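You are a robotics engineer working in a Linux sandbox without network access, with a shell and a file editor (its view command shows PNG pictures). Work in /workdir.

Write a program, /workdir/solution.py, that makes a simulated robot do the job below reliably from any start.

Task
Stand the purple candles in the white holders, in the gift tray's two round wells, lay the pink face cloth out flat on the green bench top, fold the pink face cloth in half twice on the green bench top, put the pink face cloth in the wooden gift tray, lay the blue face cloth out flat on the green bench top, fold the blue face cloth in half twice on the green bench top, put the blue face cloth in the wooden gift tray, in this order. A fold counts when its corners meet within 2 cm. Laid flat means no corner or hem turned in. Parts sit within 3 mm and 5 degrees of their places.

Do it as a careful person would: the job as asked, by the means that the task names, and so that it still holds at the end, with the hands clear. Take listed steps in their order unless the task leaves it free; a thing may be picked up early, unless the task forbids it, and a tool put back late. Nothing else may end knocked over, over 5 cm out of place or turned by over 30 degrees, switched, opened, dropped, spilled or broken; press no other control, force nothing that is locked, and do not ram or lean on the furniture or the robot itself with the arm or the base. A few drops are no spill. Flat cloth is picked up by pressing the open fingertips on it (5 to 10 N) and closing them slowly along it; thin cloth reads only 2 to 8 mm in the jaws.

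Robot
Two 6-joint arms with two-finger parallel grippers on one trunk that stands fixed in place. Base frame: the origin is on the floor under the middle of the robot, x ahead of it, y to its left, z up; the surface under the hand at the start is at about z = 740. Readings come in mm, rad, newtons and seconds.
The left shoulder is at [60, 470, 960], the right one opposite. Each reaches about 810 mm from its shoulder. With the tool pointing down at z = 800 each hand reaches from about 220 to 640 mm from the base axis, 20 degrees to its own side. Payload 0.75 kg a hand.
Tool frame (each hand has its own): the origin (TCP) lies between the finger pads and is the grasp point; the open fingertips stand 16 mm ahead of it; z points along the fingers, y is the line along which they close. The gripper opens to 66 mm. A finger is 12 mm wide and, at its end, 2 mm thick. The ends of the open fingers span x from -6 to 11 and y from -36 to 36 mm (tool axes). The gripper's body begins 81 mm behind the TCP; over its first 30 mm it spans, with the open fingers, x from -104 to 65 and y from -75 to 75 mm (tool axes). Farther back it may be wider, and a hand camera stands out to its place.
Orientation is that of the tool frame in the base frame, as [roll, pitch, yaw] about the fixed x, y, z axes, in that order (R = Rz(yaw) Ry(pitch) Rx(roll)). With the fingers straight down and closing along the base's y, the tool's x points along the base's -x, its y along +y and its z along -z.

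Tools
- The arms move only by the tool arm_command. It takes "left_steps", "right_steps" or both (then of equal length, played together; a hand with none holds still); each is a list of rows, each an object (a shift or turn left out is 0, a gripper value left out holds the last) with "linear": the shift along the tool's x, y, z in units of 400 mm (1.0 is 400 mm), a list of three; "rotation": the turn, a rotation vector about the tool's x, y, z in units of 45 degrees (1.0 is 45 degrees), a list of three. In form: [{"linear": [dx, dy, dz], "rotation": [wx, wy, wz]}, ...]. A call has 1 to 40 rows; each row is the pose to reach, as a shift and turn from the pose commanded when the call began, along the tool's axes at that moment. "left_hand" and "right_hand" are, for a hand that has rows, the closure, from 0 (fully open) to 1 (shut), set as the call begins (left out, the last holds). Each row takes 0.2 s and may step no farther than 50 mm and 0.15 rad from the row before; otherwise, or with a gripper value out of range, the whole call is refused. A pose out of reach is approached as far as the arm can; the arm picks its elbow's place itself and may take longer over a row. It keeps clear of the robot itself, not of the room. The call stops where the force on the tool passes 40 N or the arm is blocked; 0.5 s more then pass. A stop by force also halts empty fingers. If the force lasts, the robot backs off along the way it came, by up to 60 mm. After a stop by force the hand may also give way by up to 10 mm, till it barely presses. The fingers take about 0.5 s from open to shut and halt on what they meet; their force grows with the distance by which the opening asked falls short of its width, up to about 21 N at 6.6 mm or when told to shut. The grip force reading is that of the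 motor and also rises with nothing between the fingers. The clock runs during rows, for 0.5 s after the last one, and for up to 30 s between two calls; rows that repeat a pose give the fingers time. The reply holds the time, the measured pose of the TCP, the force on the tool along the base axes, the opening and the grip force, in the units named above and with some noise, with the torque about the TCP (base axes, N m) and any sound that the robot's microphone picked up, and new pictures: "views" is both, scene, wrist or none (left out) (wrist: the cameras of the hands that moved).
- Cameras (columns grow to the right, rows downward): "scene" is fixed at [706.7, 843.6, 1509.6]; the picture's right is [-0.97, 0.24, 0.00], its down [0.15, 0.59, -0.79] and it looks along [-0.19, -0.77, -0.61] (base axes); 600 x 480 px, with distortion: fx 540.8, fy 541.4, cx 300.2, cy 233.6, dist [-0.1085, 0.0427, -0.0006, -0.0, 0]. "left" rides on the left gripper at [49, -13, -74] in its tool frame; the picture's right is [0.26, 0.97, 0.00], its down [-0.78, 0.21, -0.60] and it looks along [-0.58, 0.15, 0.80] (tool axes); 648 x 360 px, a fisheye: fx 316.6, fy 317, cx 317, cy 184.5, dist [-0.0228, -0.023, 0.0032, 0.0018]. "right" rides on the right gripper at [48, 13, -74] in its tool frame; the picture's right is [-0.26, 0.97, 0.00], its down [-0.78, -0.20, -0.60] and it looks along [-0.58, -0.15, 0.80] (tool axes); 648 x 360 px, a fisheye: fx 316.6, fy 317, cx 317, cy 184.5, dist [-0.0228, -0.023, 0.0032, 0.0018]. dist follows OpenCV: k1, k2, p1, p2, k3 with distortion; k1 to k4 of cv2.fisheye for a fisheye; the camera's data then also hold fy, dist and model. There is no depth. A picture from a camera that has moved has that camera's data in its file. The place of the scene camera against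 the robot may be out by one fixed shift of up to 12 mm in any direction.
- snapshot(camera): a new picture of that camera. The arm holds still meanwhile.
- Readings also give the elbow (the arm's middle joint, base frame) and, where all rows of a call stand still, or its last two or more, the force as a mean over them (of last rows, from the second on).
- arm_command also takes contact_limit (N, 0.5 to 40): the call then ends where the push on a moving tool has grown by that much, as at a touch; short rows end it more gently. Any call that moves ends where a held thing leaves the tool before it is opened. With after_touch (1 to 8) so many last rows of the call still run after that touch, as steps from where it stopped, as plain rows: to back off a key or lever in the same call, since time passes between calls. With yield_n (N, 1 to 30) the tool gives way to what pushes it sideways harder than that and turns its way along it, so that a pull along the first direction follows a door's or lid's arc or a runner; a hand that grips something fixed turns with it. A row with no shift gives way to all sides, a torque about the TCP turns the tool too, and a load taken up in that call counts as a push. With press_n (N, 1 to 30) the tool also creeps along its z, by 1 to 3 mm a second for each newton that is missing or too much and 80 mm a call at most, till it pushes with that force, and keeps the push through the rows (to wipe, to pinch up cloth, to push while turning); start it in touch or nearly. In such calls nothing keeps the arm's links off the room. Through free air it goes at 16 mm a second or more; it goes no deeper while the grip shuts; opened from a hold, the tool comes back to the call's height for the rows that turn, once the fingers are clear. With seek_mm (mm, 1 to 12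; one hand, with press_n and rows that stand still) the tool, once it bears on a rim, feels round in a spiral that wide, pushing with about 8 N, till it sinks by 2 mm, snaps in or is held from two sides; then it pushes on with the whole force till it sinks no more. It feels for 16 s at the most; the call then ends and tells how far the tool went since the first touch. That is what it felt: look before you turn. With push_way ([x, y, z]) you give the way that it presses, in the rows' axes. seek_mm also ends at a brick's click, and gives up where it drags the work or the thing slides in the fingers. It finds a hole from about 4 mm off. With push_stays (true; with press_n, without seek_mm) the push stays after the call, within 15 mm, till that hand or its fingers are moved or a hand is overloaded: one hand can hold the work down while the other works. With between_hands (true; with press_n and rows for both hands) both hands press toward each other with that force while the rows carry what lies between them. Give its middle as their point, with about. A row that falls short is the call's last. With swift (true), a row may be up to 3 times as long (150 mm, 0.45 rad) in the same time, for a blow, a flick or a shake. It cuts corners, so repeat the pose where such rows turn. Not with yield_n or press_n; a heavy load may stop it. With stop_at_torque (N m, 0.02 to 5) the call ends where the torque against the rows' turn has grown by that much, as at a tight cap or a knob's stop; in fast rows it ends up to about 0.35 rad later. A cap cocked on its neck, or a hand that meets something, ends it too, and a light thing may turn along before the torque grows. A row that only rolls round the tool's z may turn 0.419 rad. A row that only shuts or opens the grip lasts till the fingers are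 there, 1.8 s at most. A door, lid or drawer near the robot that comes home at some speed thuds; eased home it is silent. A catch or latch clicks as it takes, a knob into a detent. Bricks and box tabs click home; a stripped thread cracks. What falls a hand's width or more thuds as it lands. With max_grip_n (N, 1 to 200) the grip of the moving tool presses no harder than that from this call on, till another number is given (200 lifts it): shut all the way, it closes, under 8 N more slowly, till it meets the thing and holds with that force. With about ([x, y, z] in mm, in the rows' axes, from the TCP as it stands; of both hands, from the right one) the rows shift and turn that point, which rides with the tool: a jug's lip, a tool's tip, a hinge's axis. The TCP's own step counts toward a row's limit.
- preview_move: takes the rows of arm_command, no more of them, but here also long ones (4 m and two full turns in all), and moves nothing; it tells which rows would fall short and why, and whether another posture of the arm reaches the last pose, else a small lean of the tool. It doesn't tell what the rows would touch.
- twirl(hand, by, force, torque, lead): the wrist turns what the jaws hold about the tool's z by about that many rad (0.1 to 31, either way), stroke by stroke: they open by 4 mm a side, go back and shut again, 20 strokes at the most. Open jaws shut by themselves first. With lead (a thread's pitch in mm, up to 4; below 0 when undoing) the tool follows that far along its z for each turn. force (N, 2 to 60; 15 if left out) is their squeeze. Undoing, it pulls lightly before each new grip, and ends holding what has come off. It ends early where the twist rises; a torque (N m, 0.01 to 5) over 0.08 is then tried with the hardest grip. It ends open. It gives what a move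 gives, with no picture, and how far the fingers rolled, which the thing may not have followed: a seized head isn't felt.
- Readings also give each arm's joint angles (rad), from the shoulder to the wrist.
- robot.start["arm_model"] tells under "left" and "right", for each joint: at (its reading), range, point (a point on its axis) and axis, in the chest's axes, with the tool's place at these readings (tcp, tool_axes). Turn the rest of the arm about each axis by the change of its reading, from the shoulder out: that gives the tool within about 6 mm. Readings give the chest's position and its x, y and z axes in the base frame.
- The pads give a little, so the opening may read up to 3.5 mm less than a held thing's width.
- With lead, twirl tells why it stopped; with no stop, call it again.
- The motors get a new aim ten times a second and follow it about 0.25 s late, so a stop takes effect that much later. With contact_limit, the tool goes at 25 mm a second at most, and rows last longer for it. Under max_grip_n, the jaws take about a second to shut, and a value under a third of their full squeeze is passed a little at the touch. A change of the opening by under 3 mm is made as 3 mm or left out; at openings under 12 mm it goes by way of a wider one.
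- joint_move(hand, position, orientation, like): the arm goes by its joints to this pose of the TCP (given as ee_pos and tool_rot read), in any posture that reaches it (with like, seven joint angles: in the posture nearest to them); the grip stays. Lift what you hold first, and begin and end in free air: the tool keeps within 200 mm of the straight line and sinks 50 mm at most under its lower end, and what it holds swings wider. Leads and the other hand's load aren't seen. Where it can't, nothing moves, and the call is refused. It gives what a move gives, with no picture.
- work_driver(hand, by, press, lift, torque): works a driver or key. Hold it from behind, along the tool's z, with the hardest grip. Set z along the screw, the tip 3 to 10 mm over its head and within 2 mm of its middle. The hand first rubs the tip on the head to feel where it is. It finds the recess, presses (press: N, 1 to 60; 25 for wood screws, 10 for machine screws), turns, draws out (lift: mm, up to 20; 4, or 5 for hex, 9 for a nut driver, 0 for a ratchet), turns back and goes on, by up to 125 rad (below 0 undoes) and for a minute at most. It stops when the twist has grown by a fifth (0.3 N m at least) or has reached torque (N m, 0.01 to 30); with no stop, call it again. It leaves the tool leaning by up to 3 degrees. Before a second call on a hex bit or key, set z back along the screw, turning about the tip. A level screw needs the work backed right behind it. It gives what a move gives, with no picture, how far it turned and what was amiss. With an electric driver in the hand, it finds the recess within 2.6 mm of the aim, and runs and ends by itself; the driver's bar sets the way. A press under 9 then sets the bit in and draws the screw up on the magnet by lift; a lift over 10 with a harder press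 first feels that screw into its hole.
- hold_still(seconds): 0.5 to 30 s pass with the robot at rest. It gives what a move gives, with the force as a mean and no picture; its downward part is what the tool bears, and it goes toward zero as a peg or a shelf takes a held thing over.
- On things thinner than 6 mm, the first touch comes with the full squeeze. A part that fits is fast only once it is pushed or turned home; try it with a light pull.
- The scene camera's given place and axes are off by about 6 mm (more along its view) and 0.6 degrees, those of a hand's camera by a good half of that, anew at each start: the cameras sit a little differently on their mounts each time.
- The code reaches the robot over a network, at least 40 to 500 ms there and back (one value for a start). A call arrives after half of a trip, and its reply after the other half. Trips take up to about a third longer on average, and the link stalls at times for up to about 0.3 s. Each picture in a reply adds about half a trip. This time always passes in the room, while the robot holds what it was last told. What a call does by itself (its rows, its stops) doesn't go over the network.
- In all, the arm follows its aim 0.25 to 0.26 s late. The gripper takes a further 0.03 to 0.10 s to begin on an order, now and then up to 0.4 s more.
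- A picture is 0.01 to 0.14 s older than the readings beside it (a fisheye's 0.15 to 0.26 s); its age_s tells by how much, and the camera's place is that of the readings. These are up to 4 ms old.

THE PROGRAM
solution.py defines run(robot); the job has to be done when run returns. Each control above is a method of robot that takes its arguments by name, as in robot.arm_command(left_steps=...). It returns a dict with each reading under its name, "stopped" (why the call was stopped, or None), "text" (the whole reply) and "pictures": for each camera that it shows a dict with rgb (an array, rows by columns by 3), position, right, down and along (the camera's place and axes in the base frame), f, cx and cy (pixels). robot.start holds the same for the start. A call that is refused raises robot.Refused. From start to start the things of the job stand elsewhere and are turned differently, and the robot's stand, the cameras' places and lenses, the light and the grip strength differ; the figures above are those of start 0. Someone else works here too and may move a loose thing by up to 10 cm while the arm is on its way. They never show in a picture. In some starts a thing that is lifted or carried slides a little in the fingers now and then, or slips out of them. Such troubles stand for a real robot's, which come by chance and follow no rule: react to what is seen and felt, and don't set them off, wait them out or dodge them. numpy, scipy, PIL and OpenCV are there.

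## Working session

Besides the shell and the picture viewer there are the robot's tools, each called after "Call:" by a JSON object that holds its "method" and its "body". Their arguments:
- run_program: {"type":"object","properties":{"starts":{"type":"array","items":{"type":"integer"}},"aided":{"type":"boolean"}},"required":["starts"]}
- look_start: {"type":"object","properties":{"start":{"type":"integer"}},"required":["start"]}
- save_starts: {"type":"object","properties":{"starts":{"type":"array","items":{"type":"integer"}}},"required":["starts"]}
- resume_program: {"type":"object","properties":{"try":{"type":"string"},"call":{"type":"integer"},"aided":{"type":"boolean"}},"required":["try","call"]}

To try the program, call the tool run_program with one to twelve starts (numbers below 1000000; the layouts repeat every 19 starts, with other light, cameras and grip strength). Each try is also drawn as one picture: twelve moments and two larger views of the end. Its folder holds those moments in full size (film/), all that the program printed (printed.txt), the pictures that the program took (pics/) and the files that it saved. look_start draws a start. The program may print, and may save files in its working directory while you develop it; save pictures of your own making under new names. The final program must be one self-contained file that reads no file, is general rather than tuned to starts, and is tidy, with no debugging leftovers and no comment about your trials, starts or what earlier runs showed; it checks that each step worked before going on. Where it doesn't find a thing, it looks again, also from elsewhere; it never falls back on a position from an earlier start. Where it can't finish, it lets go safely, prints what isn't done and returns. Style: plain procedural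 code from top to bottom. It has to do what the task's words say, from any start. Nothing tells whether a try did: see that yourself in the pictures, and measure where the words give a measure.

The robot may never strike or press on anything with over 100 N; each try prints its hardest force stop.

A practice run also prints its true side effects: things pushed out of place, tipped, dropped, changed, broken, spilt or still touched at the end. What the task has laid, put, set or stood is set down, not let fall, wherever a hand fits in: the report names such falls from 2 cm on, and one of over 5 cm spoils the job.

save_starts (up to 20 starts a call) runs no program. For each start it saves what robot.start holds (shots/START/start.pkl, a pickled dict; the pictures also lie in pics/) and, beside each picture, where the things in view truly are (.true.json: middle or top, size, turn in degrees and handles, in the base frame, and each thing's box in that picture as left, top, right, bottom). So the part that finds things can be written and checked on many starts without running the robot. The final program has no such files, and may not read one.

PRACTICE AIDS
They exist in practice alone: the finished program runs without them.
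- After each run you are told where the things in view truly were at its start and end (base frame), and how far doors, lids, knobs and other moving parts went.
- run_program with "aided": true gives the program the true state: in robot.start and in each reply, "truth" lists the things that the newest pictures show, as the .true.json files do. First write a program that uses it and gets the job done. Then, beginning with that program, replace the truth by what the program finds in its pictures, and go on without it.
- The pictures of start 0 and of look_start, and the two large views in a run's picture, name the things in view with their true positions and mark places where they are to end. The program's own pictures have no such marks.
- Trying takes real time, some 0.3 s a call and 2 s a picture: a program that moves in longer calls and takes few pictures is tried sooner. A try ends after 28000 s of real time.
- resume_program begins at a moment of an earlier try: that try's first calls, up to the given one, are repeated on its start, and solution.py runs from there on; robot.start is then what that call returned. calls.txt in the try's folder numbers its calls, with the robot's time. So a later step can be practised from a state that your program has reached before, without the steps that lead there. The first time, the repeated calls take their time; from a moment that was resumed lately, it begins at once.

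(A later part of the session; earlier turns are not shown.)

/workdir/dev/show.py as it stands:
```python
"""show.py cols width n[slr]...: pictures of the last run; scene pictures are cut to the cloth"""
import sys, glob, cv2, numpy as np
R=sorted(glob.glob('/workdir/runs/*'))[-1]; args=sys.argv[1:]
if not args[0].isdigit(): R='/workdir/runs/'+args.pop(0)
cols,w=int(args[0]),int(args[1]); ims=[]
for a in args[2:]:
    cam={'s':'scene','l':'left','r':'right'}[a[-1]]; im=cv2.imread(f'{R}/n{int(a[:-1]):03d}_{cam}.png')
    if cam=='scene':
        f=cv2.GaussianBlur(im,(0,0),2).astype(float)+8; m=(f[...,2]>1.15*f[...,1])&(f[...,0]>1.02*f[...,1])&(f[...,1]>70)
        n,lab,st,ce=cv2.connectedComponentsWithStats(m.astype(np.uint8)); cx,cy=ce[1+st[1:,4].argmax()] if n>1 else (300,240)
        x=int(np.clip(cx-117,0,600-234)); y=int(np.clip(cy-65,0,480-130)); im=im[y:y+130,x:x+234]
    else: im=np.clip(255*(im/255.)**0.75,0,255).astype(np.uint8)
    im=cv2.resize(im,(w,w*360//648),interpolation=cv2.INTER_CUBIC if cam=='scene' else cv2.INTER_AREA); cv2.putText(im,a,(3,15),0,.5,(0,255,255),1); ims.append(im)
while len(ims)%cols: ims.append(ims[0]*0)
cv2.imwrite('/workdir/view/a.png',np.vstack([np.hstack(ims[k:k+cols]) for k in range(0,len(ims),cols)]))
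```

```bash
cd /workdir; cat src/p2_vision.py
```

```text
# ---------------------------------------------------------------- pictures

def picture(camera, reply=None):
    """A camera's picture (from the reply, else a new one) with its calibrated place and its colour maps."""
    if reply is None or camera not in (reply.get('pictures') or {}):
        reply = rig['robot'].snapshot(camera=camera)
    pic = dict(reply['pictures'][camera], camera=camera)
    pic['axes'] = np.array([pic['right'], pic['down'], pic['along']], float)
    pic['position'] = np.array(pic['position'], float)
    if camera == 'scene':
        pic['position'] += rig['scene_shift']
        pic['axes'] = pic['axes'] @ rig['scene_turn'].T
    else:
        arm = pic['arm'] = dict(rig[camera])
        change = arm['axes'] @ arm['read_axes'].T
        pic['position'] = arm['pose'][:3] + change @ (pic['position'] - arm['read_at']) + arm['axes'] @ arm['mount']
        pic['axes'] = pic['axes'] @ change.T
    pic['log'] = np.log(cv2.GaussianBlur(np.asarray(pic['rgb'], np.float32), (0, 0), 0.8) + 8.0)
    pic['log'] -= rig['cast'].get(camera, 0.0)
    red, blue = pic['log'][..., 0] - pic['log'][..., 1], pic['log'][..., 2] - pic['log'][..., 1]
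    pic.update(red=red, blue=blue, hue=np.degrees(np.arctan2(blue, red)), chroma=np.hypot(red, blue),
               greenness=-(red + blue) / 2)
    dark = ((pic['log'].max(axis=2) < np.log(46.0)) & ((blue < 0.15) | (pic['chroma'] < 0.25))).astype(np.uint8)
    pic['dark'] = cv2.morphologyEx(dark, cv2.MORPH_OPEN, np.ones((7, 7), np.uint8)) > 0
    return pic


def colour(pic, name):
    low, high, chroma = HUES[name]
    in_hue = (pic['hue'] - low) % 360 < high - low
    return (in_hue & (pic['chroma'] > chroma) & (pic['log'].max(axis=2) > np.log(36.0))).astype(np.float32)


def balance_colours():
    """Take each camera's colour cast from how it shows the green bench top."""
    for camera in ('scene',) + HANDS:
        pic = picture(camera, rig['robot'].start)
        green = pic['log'][colour(pic, 'green') > 0]
        if len(green) > 5000:
            rig['cast'][camera] = (np.median(green - green[:, 1:2], axis=0) - BENCH_GREEN).astype(np.float32)


def project(pic, points):
    x, y, z = np.moveaxis((points - pic['position']) @ pic['axes'].T, -1, 0)
    k = pic['dist']
    if pic['model'] == 'fisheye':
        radius = np.hypot(x, y) + 1e-9
        angle = np.arctan2(radius, z)
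        scale = angle * np.polyval([k[3], k[2], k[1], k[0], 1.0], np.minimum(angle, 1.3) ** 2) / radius
        u, v = x * scale, y * scale
    else:
        x, y = x / np.maximum(z, 1.0), y / np.maximum(z, 1.0)
        square = x * x + y * y
        scale = np.polyval([k[4], k[1], k[0], 1.0], square)
        u = x * scale + 2 * k[2] * x * y + k[3] * (square + 2 * x * x)
        v = y * scale + 2 * k[3] * x * y + k[2] * (square + 2 * y * y)
    return np.stack([pic['cx'] + pic['f'] * u, pic['cy'] + pic['fy'] * v], axis=-1)


def sample(image, pixels, outside=0.0):
    pixels = pixels.astype(np.float32)
    return cv2.remap(np.asarray(image, np.float32), pixels[..., 0], pixels[..., 1], cv2.INTER_LINEAR,
                     borderValue=outside)


def grid(low, high, step):
    """Points of a plan of the bench: the first index runs along x, the second along y."""
    return np.stack(np.meshgrid(np.arange(low[0], high[0], step), np.arange(low[1], high[1], step), indexing='ij'), -1)


def at_height(xy, height):
    xy = np.asarray(xy, float)
    return np.concatenate([xy, np.full(xy.shape[:-1] + (1,), TABLE + height)], axis=-1)


def plan_view(pic, image, points, height, outside=0.0):
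    return sample(image, project(pic, at_height(points, height)), outside)


def biggest_patch(mask):
    count, labels, stats, _ = cv2.connectedComponentsWithStats(mask.astype(np.uint8))
    return labels == 1 + np.argmax(stats[1:, cv2.CC_STAT_AREA]) if count > 1 else np.zeros(mask.shape, bool)


# ---------------------------------------------------------------- fitting models to edges

def line_edges(start, end, count):
    points = np.linspace(start, end, 2 * count + 1)[1::2]
    return np.stack([points, points + unit(np.subtract(end, start))], axis=1)


def circle_edges(middle, radius, count, arc=(0.0, 2 * np.pi)):
    angles = np.linspace(*arc, count, endpoint=False)[:, None] + [0.0, 0.03]
    return np.add(middle, radius * np.stack([np.cos(angles), np.sin(angles), 0 * angles], axis=-1))


def displaced(points, motion, pivot):
    return pivot + (points - pivot) @ turn(motion[:3]).T + motion[3:]


def fit_edges(pic, edges, pivot, spread, widths, motion=np.zeros(6), hidden=None):
    """The rigid motion (turn about pivot, shift) that lays a model's edges on the picture's, and how many then fit."""
    blind = cv2.dilate((pic['dark'] if hidden is None else pic['dark'] | hidden).astype(np.uint8), np.ones((7, 7)))
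    index = np.arange(len(edges))
    for width in widths:
        pixels = project(pic, displaced(edges, motion, pivot))
        normals = unit(pixels[:, 1] - pixels[:, 0])[:, ::-1] * [-1.0, 1.0]
        offsets = np.arange(-width - 1.0, width + 1.1, 0.5)
        across = pixels[:, :1] + normals[:, None] * offsets[:, None]
        profile, offsets = np.exp(sample(pic['log'], across)), offsets[2:-2]
        profile /= profile.mean(axis=(1, 2), keepdims=True)
        unseen = sample(blind, across, 1.0)[:, 2:-2] > 0
        contrast = length(profile[:, 4:] - profile[:, :-4]) * ~unseen
        best = np.clip((contrast * np.exp(-0.5 * (offsets / width) ** 2)).argmax(axis=1), 1, len(offsets) - 2)
        before, peak, after = (contrast[index, best + k] for k in (-1, 0, 1))
        found = (peak > 0.1) & (peak >= np.maximum(before, after)) & ~unseen[:, len(offsets) // 2]
        offset = offsets[best] + 0.25 * (before - after) / np.minimum(before - 2 * peak + after, -1e-6)
        targets, normals = (pixels[:, 0] + normals * offset[:, None])[found], normals[found]

        def misses(trial):
            gaps = ((project(pic, displaced(edges[found, 0], trial, pivot)) - targets) * normals).sum(axis=1)
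            return np.r_[np.sign(gaps) * np.sqrt(2 * np.log1p((gaps / 0.7) ** 2)) * 0.5, trial / spread]

        result = least_squares(misses, motion, x_scale=spread, max_nfev=20)
        motion = result.x
    return motion, int((np.abs(result.fun[:-6]) < 0.6).sum())


# ---------------------------------------------------------------- the tray, the bench and the hands' calibration

def from_tray(points):
    """Tray frame to base frame."""
    x, y, yaw = world['tray']
    return np.asarray(points, float) @ turn(UP * yaw).T + [x, y, TABLE]


def to_tray(points):
    x, y, yaw = world['tray']
    return (np.asarray(points, float) - [x, y, TABLE]) @ turn(UP * yaw)


def tray_outline(pic):
    """Samples of the tray's outline as this camera sees it, and the outward directions there (tray frame)."""
    eye = to_tray(pic['position'])
    edges, outward = [], []
    for axis, sign in itertools.product((0, 1), (-1, 1)):
        out = np.eye(3)[axis] * sign
        along = np.eye(3)[1 - axis] * TRAY_HALF[1 - axis]
        top = BLOCK_HEIGHT if (axis, sign) == (0, -1) else TRAY_HEIGHT
        middle = out * TRAY_HALF[axis] + UP * (0.0 if eye @ out > TRAY_HALF[axis] else top)
        edges.append(line_edges(middle - along, middle + along, 30 if axis else 18))
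        outward += [out] * len(edges[-1])
    return np.concatenate(edges), np.array(outward)


def tray_edges(pic):
    (x, y), wall, top, block = TRAY_HALF, TRAY_WALL, TRAY_HEIGHT, BLOCK_HEIGHT
    edges = [tray_outline(pic)[0], line_edges([x - wall, wall - y, top], [x - wall, y - wall, top], 12),
             line_edges([BLOCK_END, wall - y, block], [BLOCK_END, y - wall, block], 14)]
    for sign in (-1, 1):
        edges.append(line_edges([-x, sign * (y - wall), top], [x - wall, sign * (y - wall), top], 30))
        if sign * to_tray(pic['position'])[1] > y:
            edges.append(line_edges([-x, sign * y, top], [x, sign * y, top], 30))
    for well, filled in zip(WELLS, world['filled']):
        if not filled:
            edges.append(circle_edges(np.r_[well, block], WELL_RADIUS, 36))
    return from_tray(np.concatenate(edges))


def align_tray(pic, pivot, spread, hidden=None):
    """The motion of the tray's model that fits the picture: first by its colour against the bench, then by edges."""
    outline, outward = tray_outline(pic)
    woodness = (colour(pic, 'wood') - colour(pic, 'green')) * (1.0 if hidden is None else ~hidden)
    random = np.random.default_rng(0)
    motion, scatter, fits = np.zeros(6), spread * 1.3, []
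    for margin in (20.0, 16.0, 12.0, 9.0, 7.0, 5.0, 4.0, 3.0, 3.0, 2.0, 2.0, 2.0):
        probes = from_tray(np.array([outline[:, 0] - outward * margin, outline[:, 0] + outward * margin]))
        trials = motion + random.normal(size=(400, 6)) * scatter
        pixels = project(pic, pivot + np.einsum('tij,spj->tspi', turn(trials[:, :3]), probes - pivot) + trials[:, None, None, 3:])
        smooth = cv2.GaussianBlur(woodness, (0, 0), 0.4 * margin)
        scores = (sample(smooth, pixels[:, 0]) - sample(smooth, pixels[:, 1])).sum(axis=1)
        best = trials[np.argsort(0.5 * ((trials / spread) ** 2).sum(axis=1) - scores)[:25]]
        motion, scatter = best.mean(axis=0), 0.4 * scatter + 0.6 * best.std(axis=0)
    for start in [motion, np.zeros(6), *best[:3]]:
        fits.append(fit_edges(pic, tray_edges(pic), pivot, spread, (5, 3, 2, 2), start, hidden))
    return max(fits, key=lambda fit: fit[1])


def find_bench(pic):
    """Find the green top in a scene picture and level the camera by its edges; False if it doesn't show."""
    points = grid((100.0, -900.0), (1200.0, 900.0), 3.0)
    green = (plan_view(pic, colour(pic, 'green'), points, 0.0) > 0.5).astype(np.uint8)
    green = biggest_patch(cv2.morphologyEx(green, cv2.MORPH_OPEN, np.ones((3, 3))))
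    if green.sum() < 15000:
        return False
    middle = at_height(np.percentile(points[green], [0.1, 99.9], axis=0).mean(axis=0), 0.0)
    corners = middle + np.array([[-1, -1, 0], [1, -1, 0], [1, 1, 0], [-1, 1, 0]]) * np.r_[BENCH_HALF, 0.0]
    edges = np.concatenate([line_edges(corners[k - 1], corners[k], 50) for k in range(4)])
    mask = dict(pic, log=cv2.GaussianBlur(colour(pic, 'green'), (0, 0), 1.0)[..., None] * np.ones(3), dark=pic['dark'] & False)
    motion, count = fit_edges(mask, edges, middle, np.array([0.012, 0.012, 0.03, 30.0, 30.0, 20.0]), (20, 12, 7, 4, 3))
    dbg('bench', count, np.degrees(motion[:3]), motion[3:])
    if count < 60:
        return False
    levelling = turn(-motion[:3] * [1, 1, 0])
    rig['scene_turn'] = levelling @ rig['scene_turn']
    offset = pic['position'] - middle - motion[3:]
    rig['scene_shift'] = rig['scene_shift'] + UP * (TABLE + (levelling @ offset)[2] - pic['position'][2])
    world['bench'] = (pic['position'] - levelling @ offset)[:2] + [-BENCH_HALF, BENCH_HALF]
    return True


def find_tray(pic):
    """Find the tray in a scene picture; False if it doesn't show."""
    points = grid(*world['bench'], 3.0)
    wood = cv2.blur(plan_view(pic, colour(pic, 'wood'), points, TRAY_HEIGHT / 2), (5, 5)) > 0.3
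    wood = biggest_patch(cv2.morphologyEx(wood.astype(np.uint8), cv2.MORPH_OPEN, np.ones((21, 21))))
    known, guesses, fits = world.get('tray'), [], []
    if wood.sum() > 2000:
        middle, sides, angle = cv2.minAreaRect(points[wood].astype(np.float32))
        yaw = np.radians(angle) + (np.pi / 2 if sides[1] > sides[0] else 0.0)
        guesses = [np.r_[middle, wrap(yaw + end)] for end in (0.0, np.pi)]
    if known is not None:
        guesses = [known] + [guess for guess in guesses if np.cos(guess[2] - known[2]) > 0.0]
    for guess in guesses:
        world['tray'] = guess
        motion, count = align_tray(pic, at_height(guess[:2], 0.0), np.array([0.003, 0.003, 0.03, 8.0, 8.0, 0.5]))
        fits.append((count, guess + motion[[3, 4, 2]]))
    count, found = max(fits, key=lambda fit: fit[0], default=(0, None))
    world['tray'] = found if count > 90 else known
    dbg('tray', [f[0] for f in fits], found)
    return count > 90


def on_bench(xy, margin):
    low, high = world['bench']
    return np.all((xy > low + margin) & (xy < high - margin), axis=-1)


def calibrate_mount(hand, pic):
    """Correct the camera's place on the hand by where the tips of the open fingers show."""
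    arm, step = rig[hand], 0.25
    outline = grid((-10.0, -8.0), (16.1, 12.1), step)
    x, y = outline[..., 0], outline[..., 1]
    finger = ((y > 0) & (x < 8.0 - 0.33 * y) & (y > -0.45 * (2.0 + x))).astype(np.float32)
    tips = []
    for sign in (-1, 1):
        window = (grid((-18.0, -16.0), (24.1, 20.1), step) + [0.0, OPEN / 2]) * [1, sign]
        points = np.concatenate([window, np.full(window.shape[:2] + (1,), FINGERTIP[2])], axis=-1)
        seen = sample(pic['log'].max(axis=2) < np.log(62.0), project(pic, arm['pose'][:3] + points @ arm['axes'].T))
        _, quality, _, (column, row) = cv2.minMaxLoc(cv2.matchTemplate(seen, finger, cv2.TM_CCOEFF_NORMED))
        if quality < 0.8:
            return False
        tips.append([row * step - 8.0, sign * (OPEN / 2 + column * step - 8.0), FINGERTIP[2]])
    eye = arm['axes'].T @ (pic['position'] - arm['pose'][:3])
    scale = OPEN / (tips[1][1] - tips[0][1])
    arm['mount'] = arm['mount'] + UP * FINGERTIP[2] - (np.mean(tips, axis=0) - eye) * scale - eye
    return True


def nudge_hand(hand, motion):
    """Take a motion of the tray's model about the TCP as an error of the hand's pose where it now is."""
    rig[hand]['nudge'] = rig[hand]['nudge'] - np.r_[turn(-motion[:3]) @ motion[3:], motion[:3]]
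    update_pose(hand)


def forget_nudges():
    for hand in HANDS:
        rig[hand]['nudge'] = np.zeros(6)
        update_pose(hand)


def sightlines(hand, reply):
    """A hand's readings with its camera's lines of sight to the tray's edges (tool frame)."""
    arm, pic = rig[hand], picture(hand, reply)
    points = tray_edges(pic)[::4, 0]
    points = points[sample(np.ones(pic['dark'].shape), project(pic, points)[None])[0] > 0.5]
    return dict(arm, hand=hand, points=points, rays=unit(points - pic['position']) @ arm['axes'],
                eye=(pic['position'] - arm['pose'][:3]) @ arm['axes'])


def calibrate_arms(views):
    """Find the offsets of both arms and the shift of the scene camera with which all views of the tray agree."""
    doubts = np.r_[ARM_DOUBT, ARM_DOUBT, 10.0, 10.0, 0.01]

    def misses(values):
        rig['left']['offsets'], rig['right']['offsets'] = values[:10], values[10:20]
        gaps = [values / doubts] + [misreading(hand, FOLDED_ARM)[:3] / 2.0 for hand in HANDS]
        for view in views:
            error = misreading(view['hand'], view['angles'])
            axes = turn(error[3:]) @ view['read_axes']
            to_points = view['points'] + values[20:] - (view['read_at'] + error[:3] + axes @ view['eye'])
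            gaps.append(np.cross(to_points, view['rays'] @ axes.T).ravel() * np.sqrt(8.0 / len(to_points)))
        return np.concatenate(gaps)

    forget_nudges()
    values = least_squares(misses, np.zeros(len(doubts)), x_scale=doubts).x
    dbg('calibrated', np.degrees(values[:7]), values[7:10], np.degrees(values[10:17]), values[17:], 'cost %.1f' % (misses(values) ** 2).sum())
    for hand, offsets in zip(HANDS, values[:20].reshape(2, 10)):
        rig[hand]['offsets'] = offsets
        update_pose(hand)
    rig['scene_shift'] = rig['scene_shift'] + values[20:]
    world['tray'], world['bench'] = world['tray'] + values[20:] * [1, 1, 0], world['bench'] + values[20:22]


# ---------------------------------------------------------------- holders and candles

def ring_mean(image, inner, outer, step):
    reach = int(np.ceil(outer / step))
    radius = length(grid((-reach, -reach), (reach + 1, reach + 1), 1.0)) * step
    kernel = ((radius >= inner) & (radius <= outer)).astype(np.float32)
    return cv2.filter2D(image, -1, kernel / kernel.sum())


def part_scores(pic, kind, points, step, foot=0.0, height=None):
    """For each point of a plan, how much the picture looks like an upright part standing there (0 to 1)."""
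    radius, height = PARTS[kind]['radius'], height or PARTS[kind]['height']
    if kind == 'candle':
        top, middle, low = (plan_view(pic, colour(pic, 'purple'), points, foot + height * k) for k in (1.0, 0.65, 0.3))
        body = np.minimum.reduce([ring_mean(view, 0.0, radius - 2.0, step) for view in (top, middle, low)])
        return body - 0.4 * ring_mean(top, radius + 1.0, radius + 6.0, step)
    grey = ((pic['greenness'] < 0.12) & (pic['chroma'] < 0.33) & ~pic['dark']).astype(np.float32)
    grey, light = (plan_view(pic, image, points, foot + height) for image in (grey, pic['log'].min(axis=2)))
    rim = ring_mean(light, HOLDER_BORE + 0.5, radius - 0.5, step)
    contrast = np.minimum(rim - ring_mean(light, 13.0, HOLDER_BORE - 2.0, step),
                          rim - ring_mean(light, radius + 2.0, radius + 7.0, step))
    return ring_mean(grey, 0.0, radius, step) * np.tanh(np.maximum(contrast, 0.0) / 0.3)


def find_parts(pic, kind, low, high, step=2.0):
    """Places of up to two upright parts that stand on the bench within a rectangle, the clearest first."""
    points = grid(np.subtract(low, 35.0), np.add(high, 35.0), step)
    in_tray = np.all(np.abs(to_tray(at_height(points, 0.0))[..., :2]) < TRAY_HALF + 8.0, axis=-1)
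    inside = np.all((points >= low) & (points <= high), axis=-1) & on_bench(points, -15.0) & ~in_tray
    scores, places = part_scores(pic, kind, points, step) * inside, []
    while len(places) < 2 and scores.max() > 0.4:
        places.append(points.reshape(-1, 2)[scores.argmax()])
        dbg('quiet', kind, places[-1], scores.max())
        scores = scores * (length(points - places[-1]) > 36.0)
    return places


def part_edges(kind, top, axis, eye):
    """The edges of a part, seen from eye, whose top face has its middle at top."""
    radius, height = PARTS[kind]['radius'], PARTS[kind]['height']
    frame = turn(np.cross(UP, axis))
    view = frame.T @ (eye - top)
    facing, half = bearing(view), np.arccos(min(1.0, radius / length(view[:2])))
    if kind == 'holder':
        edges = [circle_edges(-0.5 * UP, radius - 0.2, 48), circle_edges(-0.7 * UP, HOLDER_BORE, 48)]
    else:
        edges = [circle_edges(0.0 * UP, radius - 1.4, 24, (facing - 1.1, facing + 1.1)),
                 circle_edges(-1.2 * UP, radius, 40, (facing + 1.5, facing + 2 * np.pi - 1.5))]
    if half > 0.5:
        edges.append(circle_edges((2.5 - height) * UP, radius - 0.5, 16, (facing - 0.8 * half, facing + 0.8 * half)))
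        for sign in (-1, 1):
            side = np.r_[radius * heading(facing + sign * half), 0.0]
            edges.append(line_edges(side - 8.0 * UP, side + (6.0 - height) * UP, 8))
    return top + np.concatenate(edges) @ frame.T


def fit_part(pic, kind, top, axis, spread):
    """Refine the middle of a part's top face and its axis; also gives how many edge points fit."""
    for widths in ((10, 6, 4), (3, 2, 2)):
        motion, count = fit_edges(pic, part_edges(kind, top, axis, pic['position']), top, spread, widths)
        top, axis = top + motion[3:], turn(motion[:3]) @ axis
    return top, axis, count
```

```bash
cd /workdir; grep -v "quiet" runs/039_start209/dbg.txt | cut -c1-200 | sed -n 1,170p
```

```text
[2 4s] bench 181 [ 0.4 -0.6  0.2] [ -1.8 -23.4  15. ]
[3 6s] tray [131, 171] [ 495.7 -294.1    0. ]
[4 11s] look_at_tray left 124 [ 0.4 -0.1  1.5] [ 1.6  4.  -1.8] [-1.8 -0.2  0.7]
[6 18s] look_at_tray right 166 [-3.2  1.2  5.3] [ 2.  -1.3  0.3] [ 0.9 -4.2  0.3]
[7 21s] calibrated [-0.2 -0.   0.  -0.   1.1 -0.4 -1.9] [-0.7  1.   0. ] [-0.8 -0.2 -0.   0.1  2.  -2.6  3.4] [-7.  -1.6 -0.3  0.7  2.8 -0. ] cost 10.9
[8 25s] tray [169, 167] [ 496.3 -291.6    0. ]
[8 25s] parts scene [('holder', array([ 459.3, -109.7])), ('holder', array([333.3,  32.3])), ('candle', array([389.3, 140.3])), ('candle', array([367.3, -53.7]))]
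[8 25s] stand holder 0 right [ 459.3 -109.7] 0.73 0.00
[10 31s] pick right holder expected [ 459.3 -109.7] seen [ 459.3 -112.7] [ 459.  -112.4  788.2] 71
[15 38s] held holder 67 1 [ 5.  -1.  -5.5] [-0.4 -0.2] top [ 459.8 -114.2  804.1] [ 0.6 -0. ]
[18 44s] held holder 58 1 [ 4.4 -0.2 -5.8] [-0.3 -0.4] top [ 329.2 -333.4  827.4] [0.1 0. ]
[18 44s] mouth [15, 14] [ 0.1 -0.1  0. ] foot [-2.1  0.7 16.9]
[19 46s] held holder 54 1 [ 4.5 -0.2 -5.7] [-0.4 -0.3] top [ 331.8 -332.9  820.2] [ 0.1 -0.2]
[19 46s] mouth [31, 33] [-0.1  0.1  0. ] foot [0.2 1.  8.5]
[20 48s] foot [ 0.1 -1.6  3.1]
[21 49s] foot [-1.1  1.2  3.1]
[22 50s] foot [ 2. -0.  6.]
[23 51s] foot [0.7 0.7 3.5]
[24 53s] STOPPED stopped in row 4 (right hand): the force on the tool changed by as much as was asked; the commanded pose now l
[24 53s] held holder 68 1 [ 4.1 -0.1 -5.3] [0.9 0.8] top [ 330.  -334.1  804.3] [-0.7  1.3]
[24 53s] in [-0.7 -1.6 -7.7]
[25 54s] down [  0.8  -0.1 -13.3]
[27 57s] seated holder 61 [0.4 0.3 0. ] [0.1 1.5 0.7]
[28 61s] tray [139, 142] [ 495.4 -291.7    0. ]
[28 61s] parts scene [('holder', array([333.3,  32.3])), ('candle', array([389.3, 140.3])), ('candle', array([367.3, -53.7]))]
[28 61s] stand holder 1 right [333.3  32.3] 1.07 0.00
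[30 67s] pick right holder expected [333.3  32.3] seen [334.3  29.3] [334.8  29.3 787.6] 78
[34 73s] held holder 56 1 [ 3.6 -1.4 -6.8] [-0.2 -0.1] top [333.9  30.  804.9] [0.4 0.7]
[37 79s] held holder 54 1 [ 2.1 -0.3 -6.7] [-0.  -0.5] top [ 332.  -248.3  825.7] [-0.4 -0.3]
[37 79s] mouth [34, 34] [-0.1 -0.1  0. ] foot [ 1.8  2.7 13.4]
[38 81s] held holder 53 1 [ 1.9 -0.4 -7. ] [-0.2 -0.7] top [ 330.3 -250.8  821.1] [ 0.2 -0.1]
[38 81s] mouth [0, 0] [0. 0. 0.] foot [-2.   2.4  5.8]
[39 83s] foot [-0.7 -0.1  4.6]
[40 84s] held holder 48 1 [ 2.4 -0.2 -7. ] [-0.1 -0.7] top [ 330.1 -249.8  806.9] [-0.3  0.3]
[40 84s] in [ 0.3  0.4 -5.1]
[41 86s] down [ -2.9   3.6 -16.5]
[43 89s] seated holder 16 [ 0.8  2.3 -0. ] [-2.5 -0.1 -2.8]
[44 91s] seated holder 24 [ 0.   4.6 -0. ] [-2.1 -0.3 -5.2]
[45 95s] tray [113, 114] [ 503.1 -291.5    0. ]
[45 95s] parts scene [('candle', array([389.3, 142.3])), ('candle', array([369.3, -55.7]))]
[45 95s] stand candle 0 right [369.3 -55.7] 0.93 0.00
[47 101s] pick right candle expected [369.3 -55.7] seen [343.3 -17.7] [343.6 -16.  798.8] 10
[48 103s] pick right candle expected [343.6 -16. ] seen [339.6   4. ] [340.    9.  796.1] 68
[49 104s] pick right candle expected [340.   9.] seen [339.   6.] [340.2   8.4 795.9] 69
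[53 110s] held candle 48 1 [ 4.5 -1.9 -9.8] [-1.  -1.3] top [340.8   6.5 815.8] [1.9 0.8]
[56 116s] held candle 49 1 [ 2.9 -0.9 -9.4] [-1.1 -1.1] top [ 338.2 -333.7  868.4] [0.5 0.4]
[56 116s] mouth [8, 10] [ 0.3 -0.  -0. ] foot [-0.4 -0.9 15.3]
[57 118s] held candle 51 1 [ 3.  -0.5 -9.7] [-1.2 -1. ] top [ 338.2 -332.   865. ] [0. 0.]
[57 118s] mouth [13, 25] [-1.7  1.7  0. ] foot [3.8 0.7 8.8]
[58 120s] foot [-0.8  1.3  3.1]
[59 121s] foot [ 0.6 -1.6  2.7]
[60 122s] foot [1.5 0.3 6.5]
[61 124s] foot [-0.4  0.3  2.5]
[62 125s] held candle 46 1 [  3.4  -0.8 -10.2] [-1.8 -1.6] top [ 336.3 -331.3  849.1] [ 0.7 -0.7]
[62 125s] in [-0.8  1.1 -5.9]
[63 127s] down [  0.6  -0.3 -35.5]
[65 130s] seated candle 0.46
[66 132s] seated candle 0.45
[67 136s] tray [104, 106] [ 503.5 -290.6   -0. ]
[67 136s] parts scene [('candle', array([389.3, 140.3]))]
[67 136s] stand candle 0 left [389.3 140.3] -0.79 0.25
[69 141s] pick left candle expected [389.3 140.3] seen [388.3 138.3] [388.4 137.4 799.2] 54
[74 148s] held candle 44 2 [-3.4 -0.3 -8.8] [-15.4  -0.2] top [387.5 137.8 823.3] [ 0.6 -1. ]
[78 155s] STOPPED stopped in row 4 (left hand): the force on the tool changed by as much as was asked; the commanded pose now li
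[81 161s] tray [107, 105] [ 503.3 -290.6   -0. ]
[81 161s] parts scene [('candle', array([331.3,  28.3]))]
[81 161s] stand candle 0 right [331.3  28.3] 1.07 0.00
[83 166s] pick right candle expected [331.3  28.3] seen [333.3  21.3] [334.6  23.4 795.3] 63
[88 173s] held candle 44 1 [ 2.8 -1.8 -8. ] [-0.9 -0.6] top [333.8  22.4 814.9] [1.2 1.2]
[91 180s] held candle 29 1 [  3.1  -0.5 -10.6] [-2.  -1.6] top [ 342.2 -332.1  879.7] [-0.1 -1.1]
[91 180s] mouth [11, 9] [-0.5 -0.2 -0. ] foot [ 7.   3.3 26. ]
[92 182s] held candle 11 1 [  3.1  -0.5 -10.6] [-2.  -1.6] top [ 349.1 -335.1  877.6] [-2.4 -1.6]
[92 182s] mouth [11, 15] [-1.6  2.   0. ] foot [20.1 -3.8 20.4]
[93 184s] STOPPED stopped in row 2 (right hand): the force on the tool passed its limit at 40 N (the readings are from after the
[93 184s] foot [17.9 -4.4 14.8]
[94 186s] foot [17.  -3.8 14.5]
[95 187s] foot [16.6 -3.  14.8]
[96 188s] STOPPED stopped in row 2 (right hand): the force on the tool passed its limit at 40 N (the readings are from after the
[96 188s] foot [13.5 -1.9 11. ]
[97 190s] STOPPED stopped in row 2 (right hand): the force on the tool changed by as much as was asked; the commanded pose now l
[97 190s] held candle 18 1 [  3.1  -0.5 -10.6] [-2.  -1.6] top [ 347.6 -334.2  866.9] [ 1.7 -2.2]
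[97 190s] in [13.7 -2.6 10.8]
[99 193s] held candle 19 1 [  3.1  -0.5 -10.6] [-2.  -1.6] top [ 334.6 -332.5  874. ] [ 0.7 -0.5]
[99 193s] mouth [20, 27] [-1.9 -0.9  0. ] foot [ 2.9 -2.5 15.8]
[100 195s] held candle 20 1 [  3.1  -0.5 -10.6] [-2.  -1.6] top [ 335.7 -330.6  872.1] [0.  0.3]
[100 195s] mouth [30, 28] [-0.1  0.2  0. ] foot [ 6.2 -0.2 13.3]
[101 197s] foot [ 9.2  1.5 12. ]
[102 198s] foot [10.8  1.7 10.1]
[103 200s] STOPPED stopped in row 2 (right hand): the force on the tool passed its limit at 40 N (the readings are from after the
[103 200s] foot [5.1 0.9 3.4]
[104 201s] foot [ 3.  -0.6  7.3]
[105 202s] STOPPED stopped in row 3 (right hand): the force on the tool changed by as much as was asked; the commanded pose now l
[105 202s] held candle 13 1 [  3.1  -0.5 -10.6] [-2.  -1.6] top [ 335.2 -331.9  858.2] [-1.5 -1.7]
[105 202s] in [ 3.7 -0.4  3.8]
[107 206s] held candle 13 1 [  3.1  -0.5 -10.6] [-2.  -1.6] top [ 334.3 -333.4  867.7] [ 0.7 -0.3]
[107 206s] mouth [32, 28] [ 0.4 -0.1 -0. ] foot [-0.6 -3.1 14. ]
[108 208s] held candle 25 1 [  3.1  -0.5 -10.6] [-2.  -1.6] top [ 332.4 -331.3  862.5] [ 1.6 -1.5]
[108 208s] mouth [15, 18] [ 0.8 -0.4  0. ] foot [-2.9  0.2  7.5]
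[109 210s] foot [1.6 0.8 4.8]
[110 211s] foot [1.5 1.  4.7]
[111 212s] foot [ 1.9 -0.1  4.4]
[112 213s] foot [1.5 0.5 4. ]
[113 215s] STOPPED stopped in row 3 (right hand): the force on the tool changed by as much as was asked; the commanded pose now l
[113 215s] held candle 14 1 [  3.1  -0.5 -10.6] [-2.  -1.6] top [ 337.1 -331.   857.5] [-1.1 -0.3]
[113 215s] in [2.7 0.1 2.9]
[115 218s] held candle 16 1 [  3.1  -0.5 -10.6] [-2.  -1.6] top [ 334.9 -331.4  868.4] [-0.  -1.1]
[115 218s] mouth [28, 30] [-1.3 -0.1 -0. ] foot [ 0.4  0.  14.3]
[116 220s] held candle 13 1 [  3.1  -0.5 -10.6] [-2.  -1.6] top [ 331.9 -331.7  866. ] [ 1.6 -0.4]
[116 220s] mouth [32, 32] [ 0.5 -0.6  0. ] foot [-0.4 -1.5 10.3]
[117 223s] foot [3.3 0.2 4.6]
[118 224s] foot [2.9 0.2 4.4]
[119 225s] foot [2.4 0.4 4.5]
[120 226s] foot [1.3 0.2 4.5]
[121 227s] STOPPED stopped in row 2 (right hand): the force on the tool changed by as much as was asked; the commanded pose now l
[121 227s] held candle 14 1 [  3.1  -0.5 -10.6] [-2.  -1.6] top [ 337.3 -332.3  855.8] [-1.3 -1.7]
[121 227s] in [3.  0.2 4.2]
[126 237s] STOPPED stopped in row 3 (right hand): the force on the tool changed by as much as was asked; the commanded pose now l
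[129 243s] tray [108, 111] [ 501.8 -290.3   -0. ]
[129 243s] parts scene [('candle', array([323.3,  12.3]))]
[129 243s] stand candle 0 right [323.3  12.3] 1.07 0.00
[131 249s] pick right candle expected [323.3  12.3] seen [326.3   4.3] [327.1   7.  795.2] 67
[136 256s] held candle 39 1 [  2.8  -1.6 -12.1] [-0.8 -0.1] top [325.7   6.3 819.1] [1.  1.1]
[139 262s] held candle 31 1 [  3.8  -0.3 -14.6] [-0.4 -0.9] top [ 340.9 -329.   879. ] [-1.4 -0.9]
[139 262s] mouth [21, 34] [ 0.7 -1.2 -0. ] foot [ 7.5  5.9 25. ]
[140 265s] held candle 12 1 [  3.8  -0.3 -14.6] [-0.4 -0.9] top [ 349.2 -330.4  875.1] [-2.1 -2.1]
[140 265s] mouth [20, 23] [-2.7  0.8  0. ] foot [20.2  4.1 18.6]
[141 267s] STOPPED stopped in row 2 (right hand): the force on the tool passed its limit at 40 N (the readings are from after the
[141 267s] foot [14.9  1.3 11.9]
[142 268s] foot [12.8  0.4 11.8]
[143 270s] foot [12.7  0.2 11.2]
[144 271s] foot [11.2  0.7 11. ]
[145 272s] STOPPED stopped in row 1 (right hand): the force on the tool passed its limit at 40 N (the readings are from after the
[145 272s] held candle 17 1 [  3.8  -0.3 -14.6] [-0.4 -0.9] top [ 339.7 -331.4  864.5] [-3.2 -0.9]
[145 272s] in [8.2 0.9 7.8]
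[147 275s] held candle 15 1 [  3.8  -0.3 -14.6] [-0.4 -0.9] top [ 333.9 -333.6  868.1] [-0.5 -1.1]
[147 275s] mouth [16, 12] [-1.   0.9 -0. ] foot [-1.  -2.8 14.5]
[148 278s] held candle 23 1 [  3.8  -0.3 -14.6] [-0.4 -0.9] top [ 332.8 -332.1  868.2] [-1.8 -0.3]
[148 278s] mouth [28, 31] [-1.1  0.  -0. ] foot [ 1.6 -0.7 10.6]
[149 280s] foot [6.2 1.  8.4]
[150 281s] foot [6.3 0.9 8.1]
[151 282s] foot [6.2 1.1 7.9]
[152 284s] foot [6.3 1.  7.6]
[153 285s] STOPPED stopped in row 3 (right hand): the force on the tool passed its limit at 40 N (the readings are from after the
[153 285s] held candle 8 1 [  3.8  -0.3 -14.6] [-0.4 -0.9] top [ 337.5 -329.8  859.3] [-0.7 -0.9]
[153 285s] in [6.8 1.8 4.6]
[155 288s] held candle 18 1 [  3.8  -0.3 -14.6] [-0.4 -0.9] top [ 330.9 -331.6  869.4] [-2.1  0. ]
[155 288s] mouth [33, 29] [-0.5 -0.1 -0. ] foot [-0.5 -1.2 15.5]
[156 290s] held candle 20 1 [  3.8  -0.3 -14.6] [-0.4 -0.9] top [ 327.8 -330.9  867.6] [ 0.4 -0.7]
[156 290s] mouth [31, 35] [-0.   0.1 -0. ] foot [-0.8 -0.9  8.5]
[157 292s] foot [3.4 0.5 6.3]
[158 294s] foot [3.1 0.4 6. ]
[159 295s] foot [ 3.3 -0.1  5.8]
[160 296s] foot [3.3 0.3 5.6]
[161 297s] STOPPED stopped in row 3 (right hand): the force on the tool changed by as much as was asked; the commanded pose now l
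[161 297s] held candle 17 1 [  3.8  -0.3 -14.6] [-0.4 -0.9] top [ 337.  -331.5  858. ] [ 0.3 -2.5]
[161 297s] in [5.1 1.1 5.3]
[163 300s] held candle 20 1 [  3.8  -0.3 -14.6] [-0.4 -0.9] top [ 332.2 -332.1  867. ] [-1.6 -0.1]
[163 300s] mouth [30, 30] [ 0.3 -0.2  0. ] foot [ 0.7 -1.  12.9]
[164 303s] held candle 22 1 [  3.8  -0.3 -14.6] [-0.4 -0.9] top [ 328.6 -331.8  865. ] [ 0.2 -1.1]
[164 303s] mouth [22, 31] [-0.1 -1.3  0. ] foot [-0.7 -0.7  9.5]
[165 305s] foot [ 2.7 -0.3  7.2]
[166 306s] foot [4.3 0.4 6.2]
[167 307s] foot [4.9 1.6 5.9]
[168 309s] foot [4.5 1.4 5.7]
[169 310s] STOPPED stopped in row 1 (right hand): the force on the tool changed by as much as was asked; the commanded pose now l
[169 310s] held candle 17 1 [  3.8  -0.3 -14.6] [-0.4 -0.9] top [ 337.6 -332.8  860.3] [ 0.5 -2.8]
[169 310s] in [5.8 1.5 5.8]
[177 326s] tray [105, 109] [ 499.6 -290.8   -0. ]
[177 326s] parts scene [('candle', array([309.3,   0.3]))]
[177 326s] stand candle 0 right [309.3   0.3] 1.08 0.00
```

```bash
cd /workdir/dev; python3 mv.py 039 2>&1 | cut -c1-220 | head -90
```

```text
tart200 414 FORCE row 1 (left hand): th l 380,316,20 W28 r 297,120,23 W6 P rows 4
tart200 701 FORCE row 1 (right hand): t r 335,53,19 W12 P rows 4
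tart201 654 FORCE row 5 (left hand): th l 533,89,20 W39 r 530,-144,25 W40 rows 5
tart202 661 FORCE row 1 (left hand): th l 374,320,16 W23 r 339,134,26 W4 P rows 4
tart202 792 FORCE row 1 (left hand): th l 325,174,17 W30 r 450,8,18 W4 P rows 4
tart202 830 FORCE row 1 (left hand): th l 366,317,15 W6 r 364,135,25 W4 P rows 4
tart202 1088 FORCE row 1 (right hand): t l 288,68,17 W3 r 262,-129,20 W23 P rows 4
tart204 572 FORCE row 1 (left hand): th l 511,3,19 W2 P rows 4
tart204 1045 FORCE row 1 (left hand): th l 284,94,19 W5 r 265,-115,17 W4 P rows 4
tart206 210 FORCE row 1 (left hand): th l 298,186,17 W30 r 315,-18,25 W5 P rows 4
tart206 393 FORCE row 1 (right hand): t r 364,45,26 W12 P rows 4
tart207 306 FORCE row 1 (right hand): t r 346,53,16 W12 P rows 4
tart208 200 FORCE row 3 (right hand): t r 333,56,18 W22 P rows 3
tart208 690 FORCE row 1 (left hand): th l 372,323,16 W6 r 314,122,21 W4 P rows 4
tart209 93 FORCE row 2 (right hand): t r 352,-339,118 W37 rows 2
tart209 96 FORCE row 2 (right hand): t r 348,-337,114 W37 rows 2
tart209 103 FORCE row 2 (right hand): t r 340,-334,106 W37 rows 2
tart209 141 FORCE row 2 (right hand): t r 347,-336,111 W37 rows 2
tart209 145 FORCE row 1 (right hand): t r 341,-336,107 W37 rows 6
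tart209 153 FORCE row 3 (right hand): t r 339,-334,104 W37 rows 5
tart209 188 FORCE row 2 (right hand): t r 350,-334,118 W37 rows 2
tart209 191 FORCE row 2 (right hand): t r 345,-334,115 W37 rows 2
tart209 233 FORCE row 2 (right hand): t r 342,-332,116 W37 rows 2
tart209 236 FORCE row 2 (right hand): t r 338,-333,114 W37 rows 2
tart209 243 FORCE row 2 (right hand): t r 331,-334,104 W37 rows 2
tart209 280 FORCE row 2 (right hand): t r 344,-332,111 W37 rows 2
tart209 283 FORCE row 2 (right hand): t r 342,-333,110 W37 rows 2
tart209 289 FORCE row 2 (right hand): t r 338,-332,109 W37 rows 2
tart209 298 FORCE row 2 (right hand): t r 336,-331,107 W37 rows 2
tart209 308 FORCE row 2 (right hand): t r 326,-332,102 W37 rows 4
tart209 327 FORCE row 2 (right hand): t r 343,-332,114 W37 rows 2
tart209 331 FORCE row 1 (right hand): t r 337,-333,109 W37 rows 5
tart209 339 FORCE row 3 (right hand): t r 335,-331,102 W37 rows 4
tart211 210 FORCE row 5 (right hand): t l 511,49,16 W40 r 345,-51,51 W39 rows 5
tart211 210 ('holder', 0) [12. 22.  0.] tilt 0 l 511,49,16 W40 r 345,-51,51 W39 rows 5
tart211 210 ('holder', 1) [16. 21.  0.] tilt 0 l 511,49,16 W40 r 345,-51,51 W39 rows 5
tart211 210 ('tray', 0) [15. 14.  0.] tilt 0 l 511,49,16 W40 r 345,-51,51 W39 rows 5
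tart211 211 ('holder', 0) [ 0. -2.  0.] tilt 0 l 519,46,16 W40 r 350,-49,47 W40 P rows 6
tart211 213 ('holder', 0) [ 1. -8.  0.] tilt 0 l 524,46,16 W39 r 356,-50,37 W40 rows 2
tart211 213 ('holder', 1) [-1. -9.  0.] tilt 0 l 524,46,16 W39 r 356,-50,37 W40 rows 2
tart211 213 ('tray', 0) [ 0. -7.  0.] tilt 0 l 524,46,16 W39 r 356,-50,37 W40 rows 2
tart211 252 FORCE row 1 (left hand): th l 257,177,15 W3 r 285,-35,18 W4 P rows 4
tart211 460 FORCE row 1 (left hand): th l 269,300,18 W29 r 339,78,21 W3 P rows 4
```

```bash
cd /workdir; python3 dev/show.py 039_start209 3 520 38r 43r 44r 45s 65r 66r 67s 57r 28s; python3 - <<'E'
import json
L=[json.loads(l) for l in open('runs/039_start209/log.jsonl')]
for i,e in enumerate(L[:95]):
    t=[(x['name'][:14],[round(v,1) for v in x.get('middle',x.get('top'))],x.get('turn')) for x in e.get('truth') or [] if 'tray' in x['name'] or 'holder' in x['name']]
    if t: print(i,t)
E
```

```text
Traceback (most recent call last):
  File "<stdin>", line 4, in <module>
TypeError: 'NoneType' object is not iterable
```

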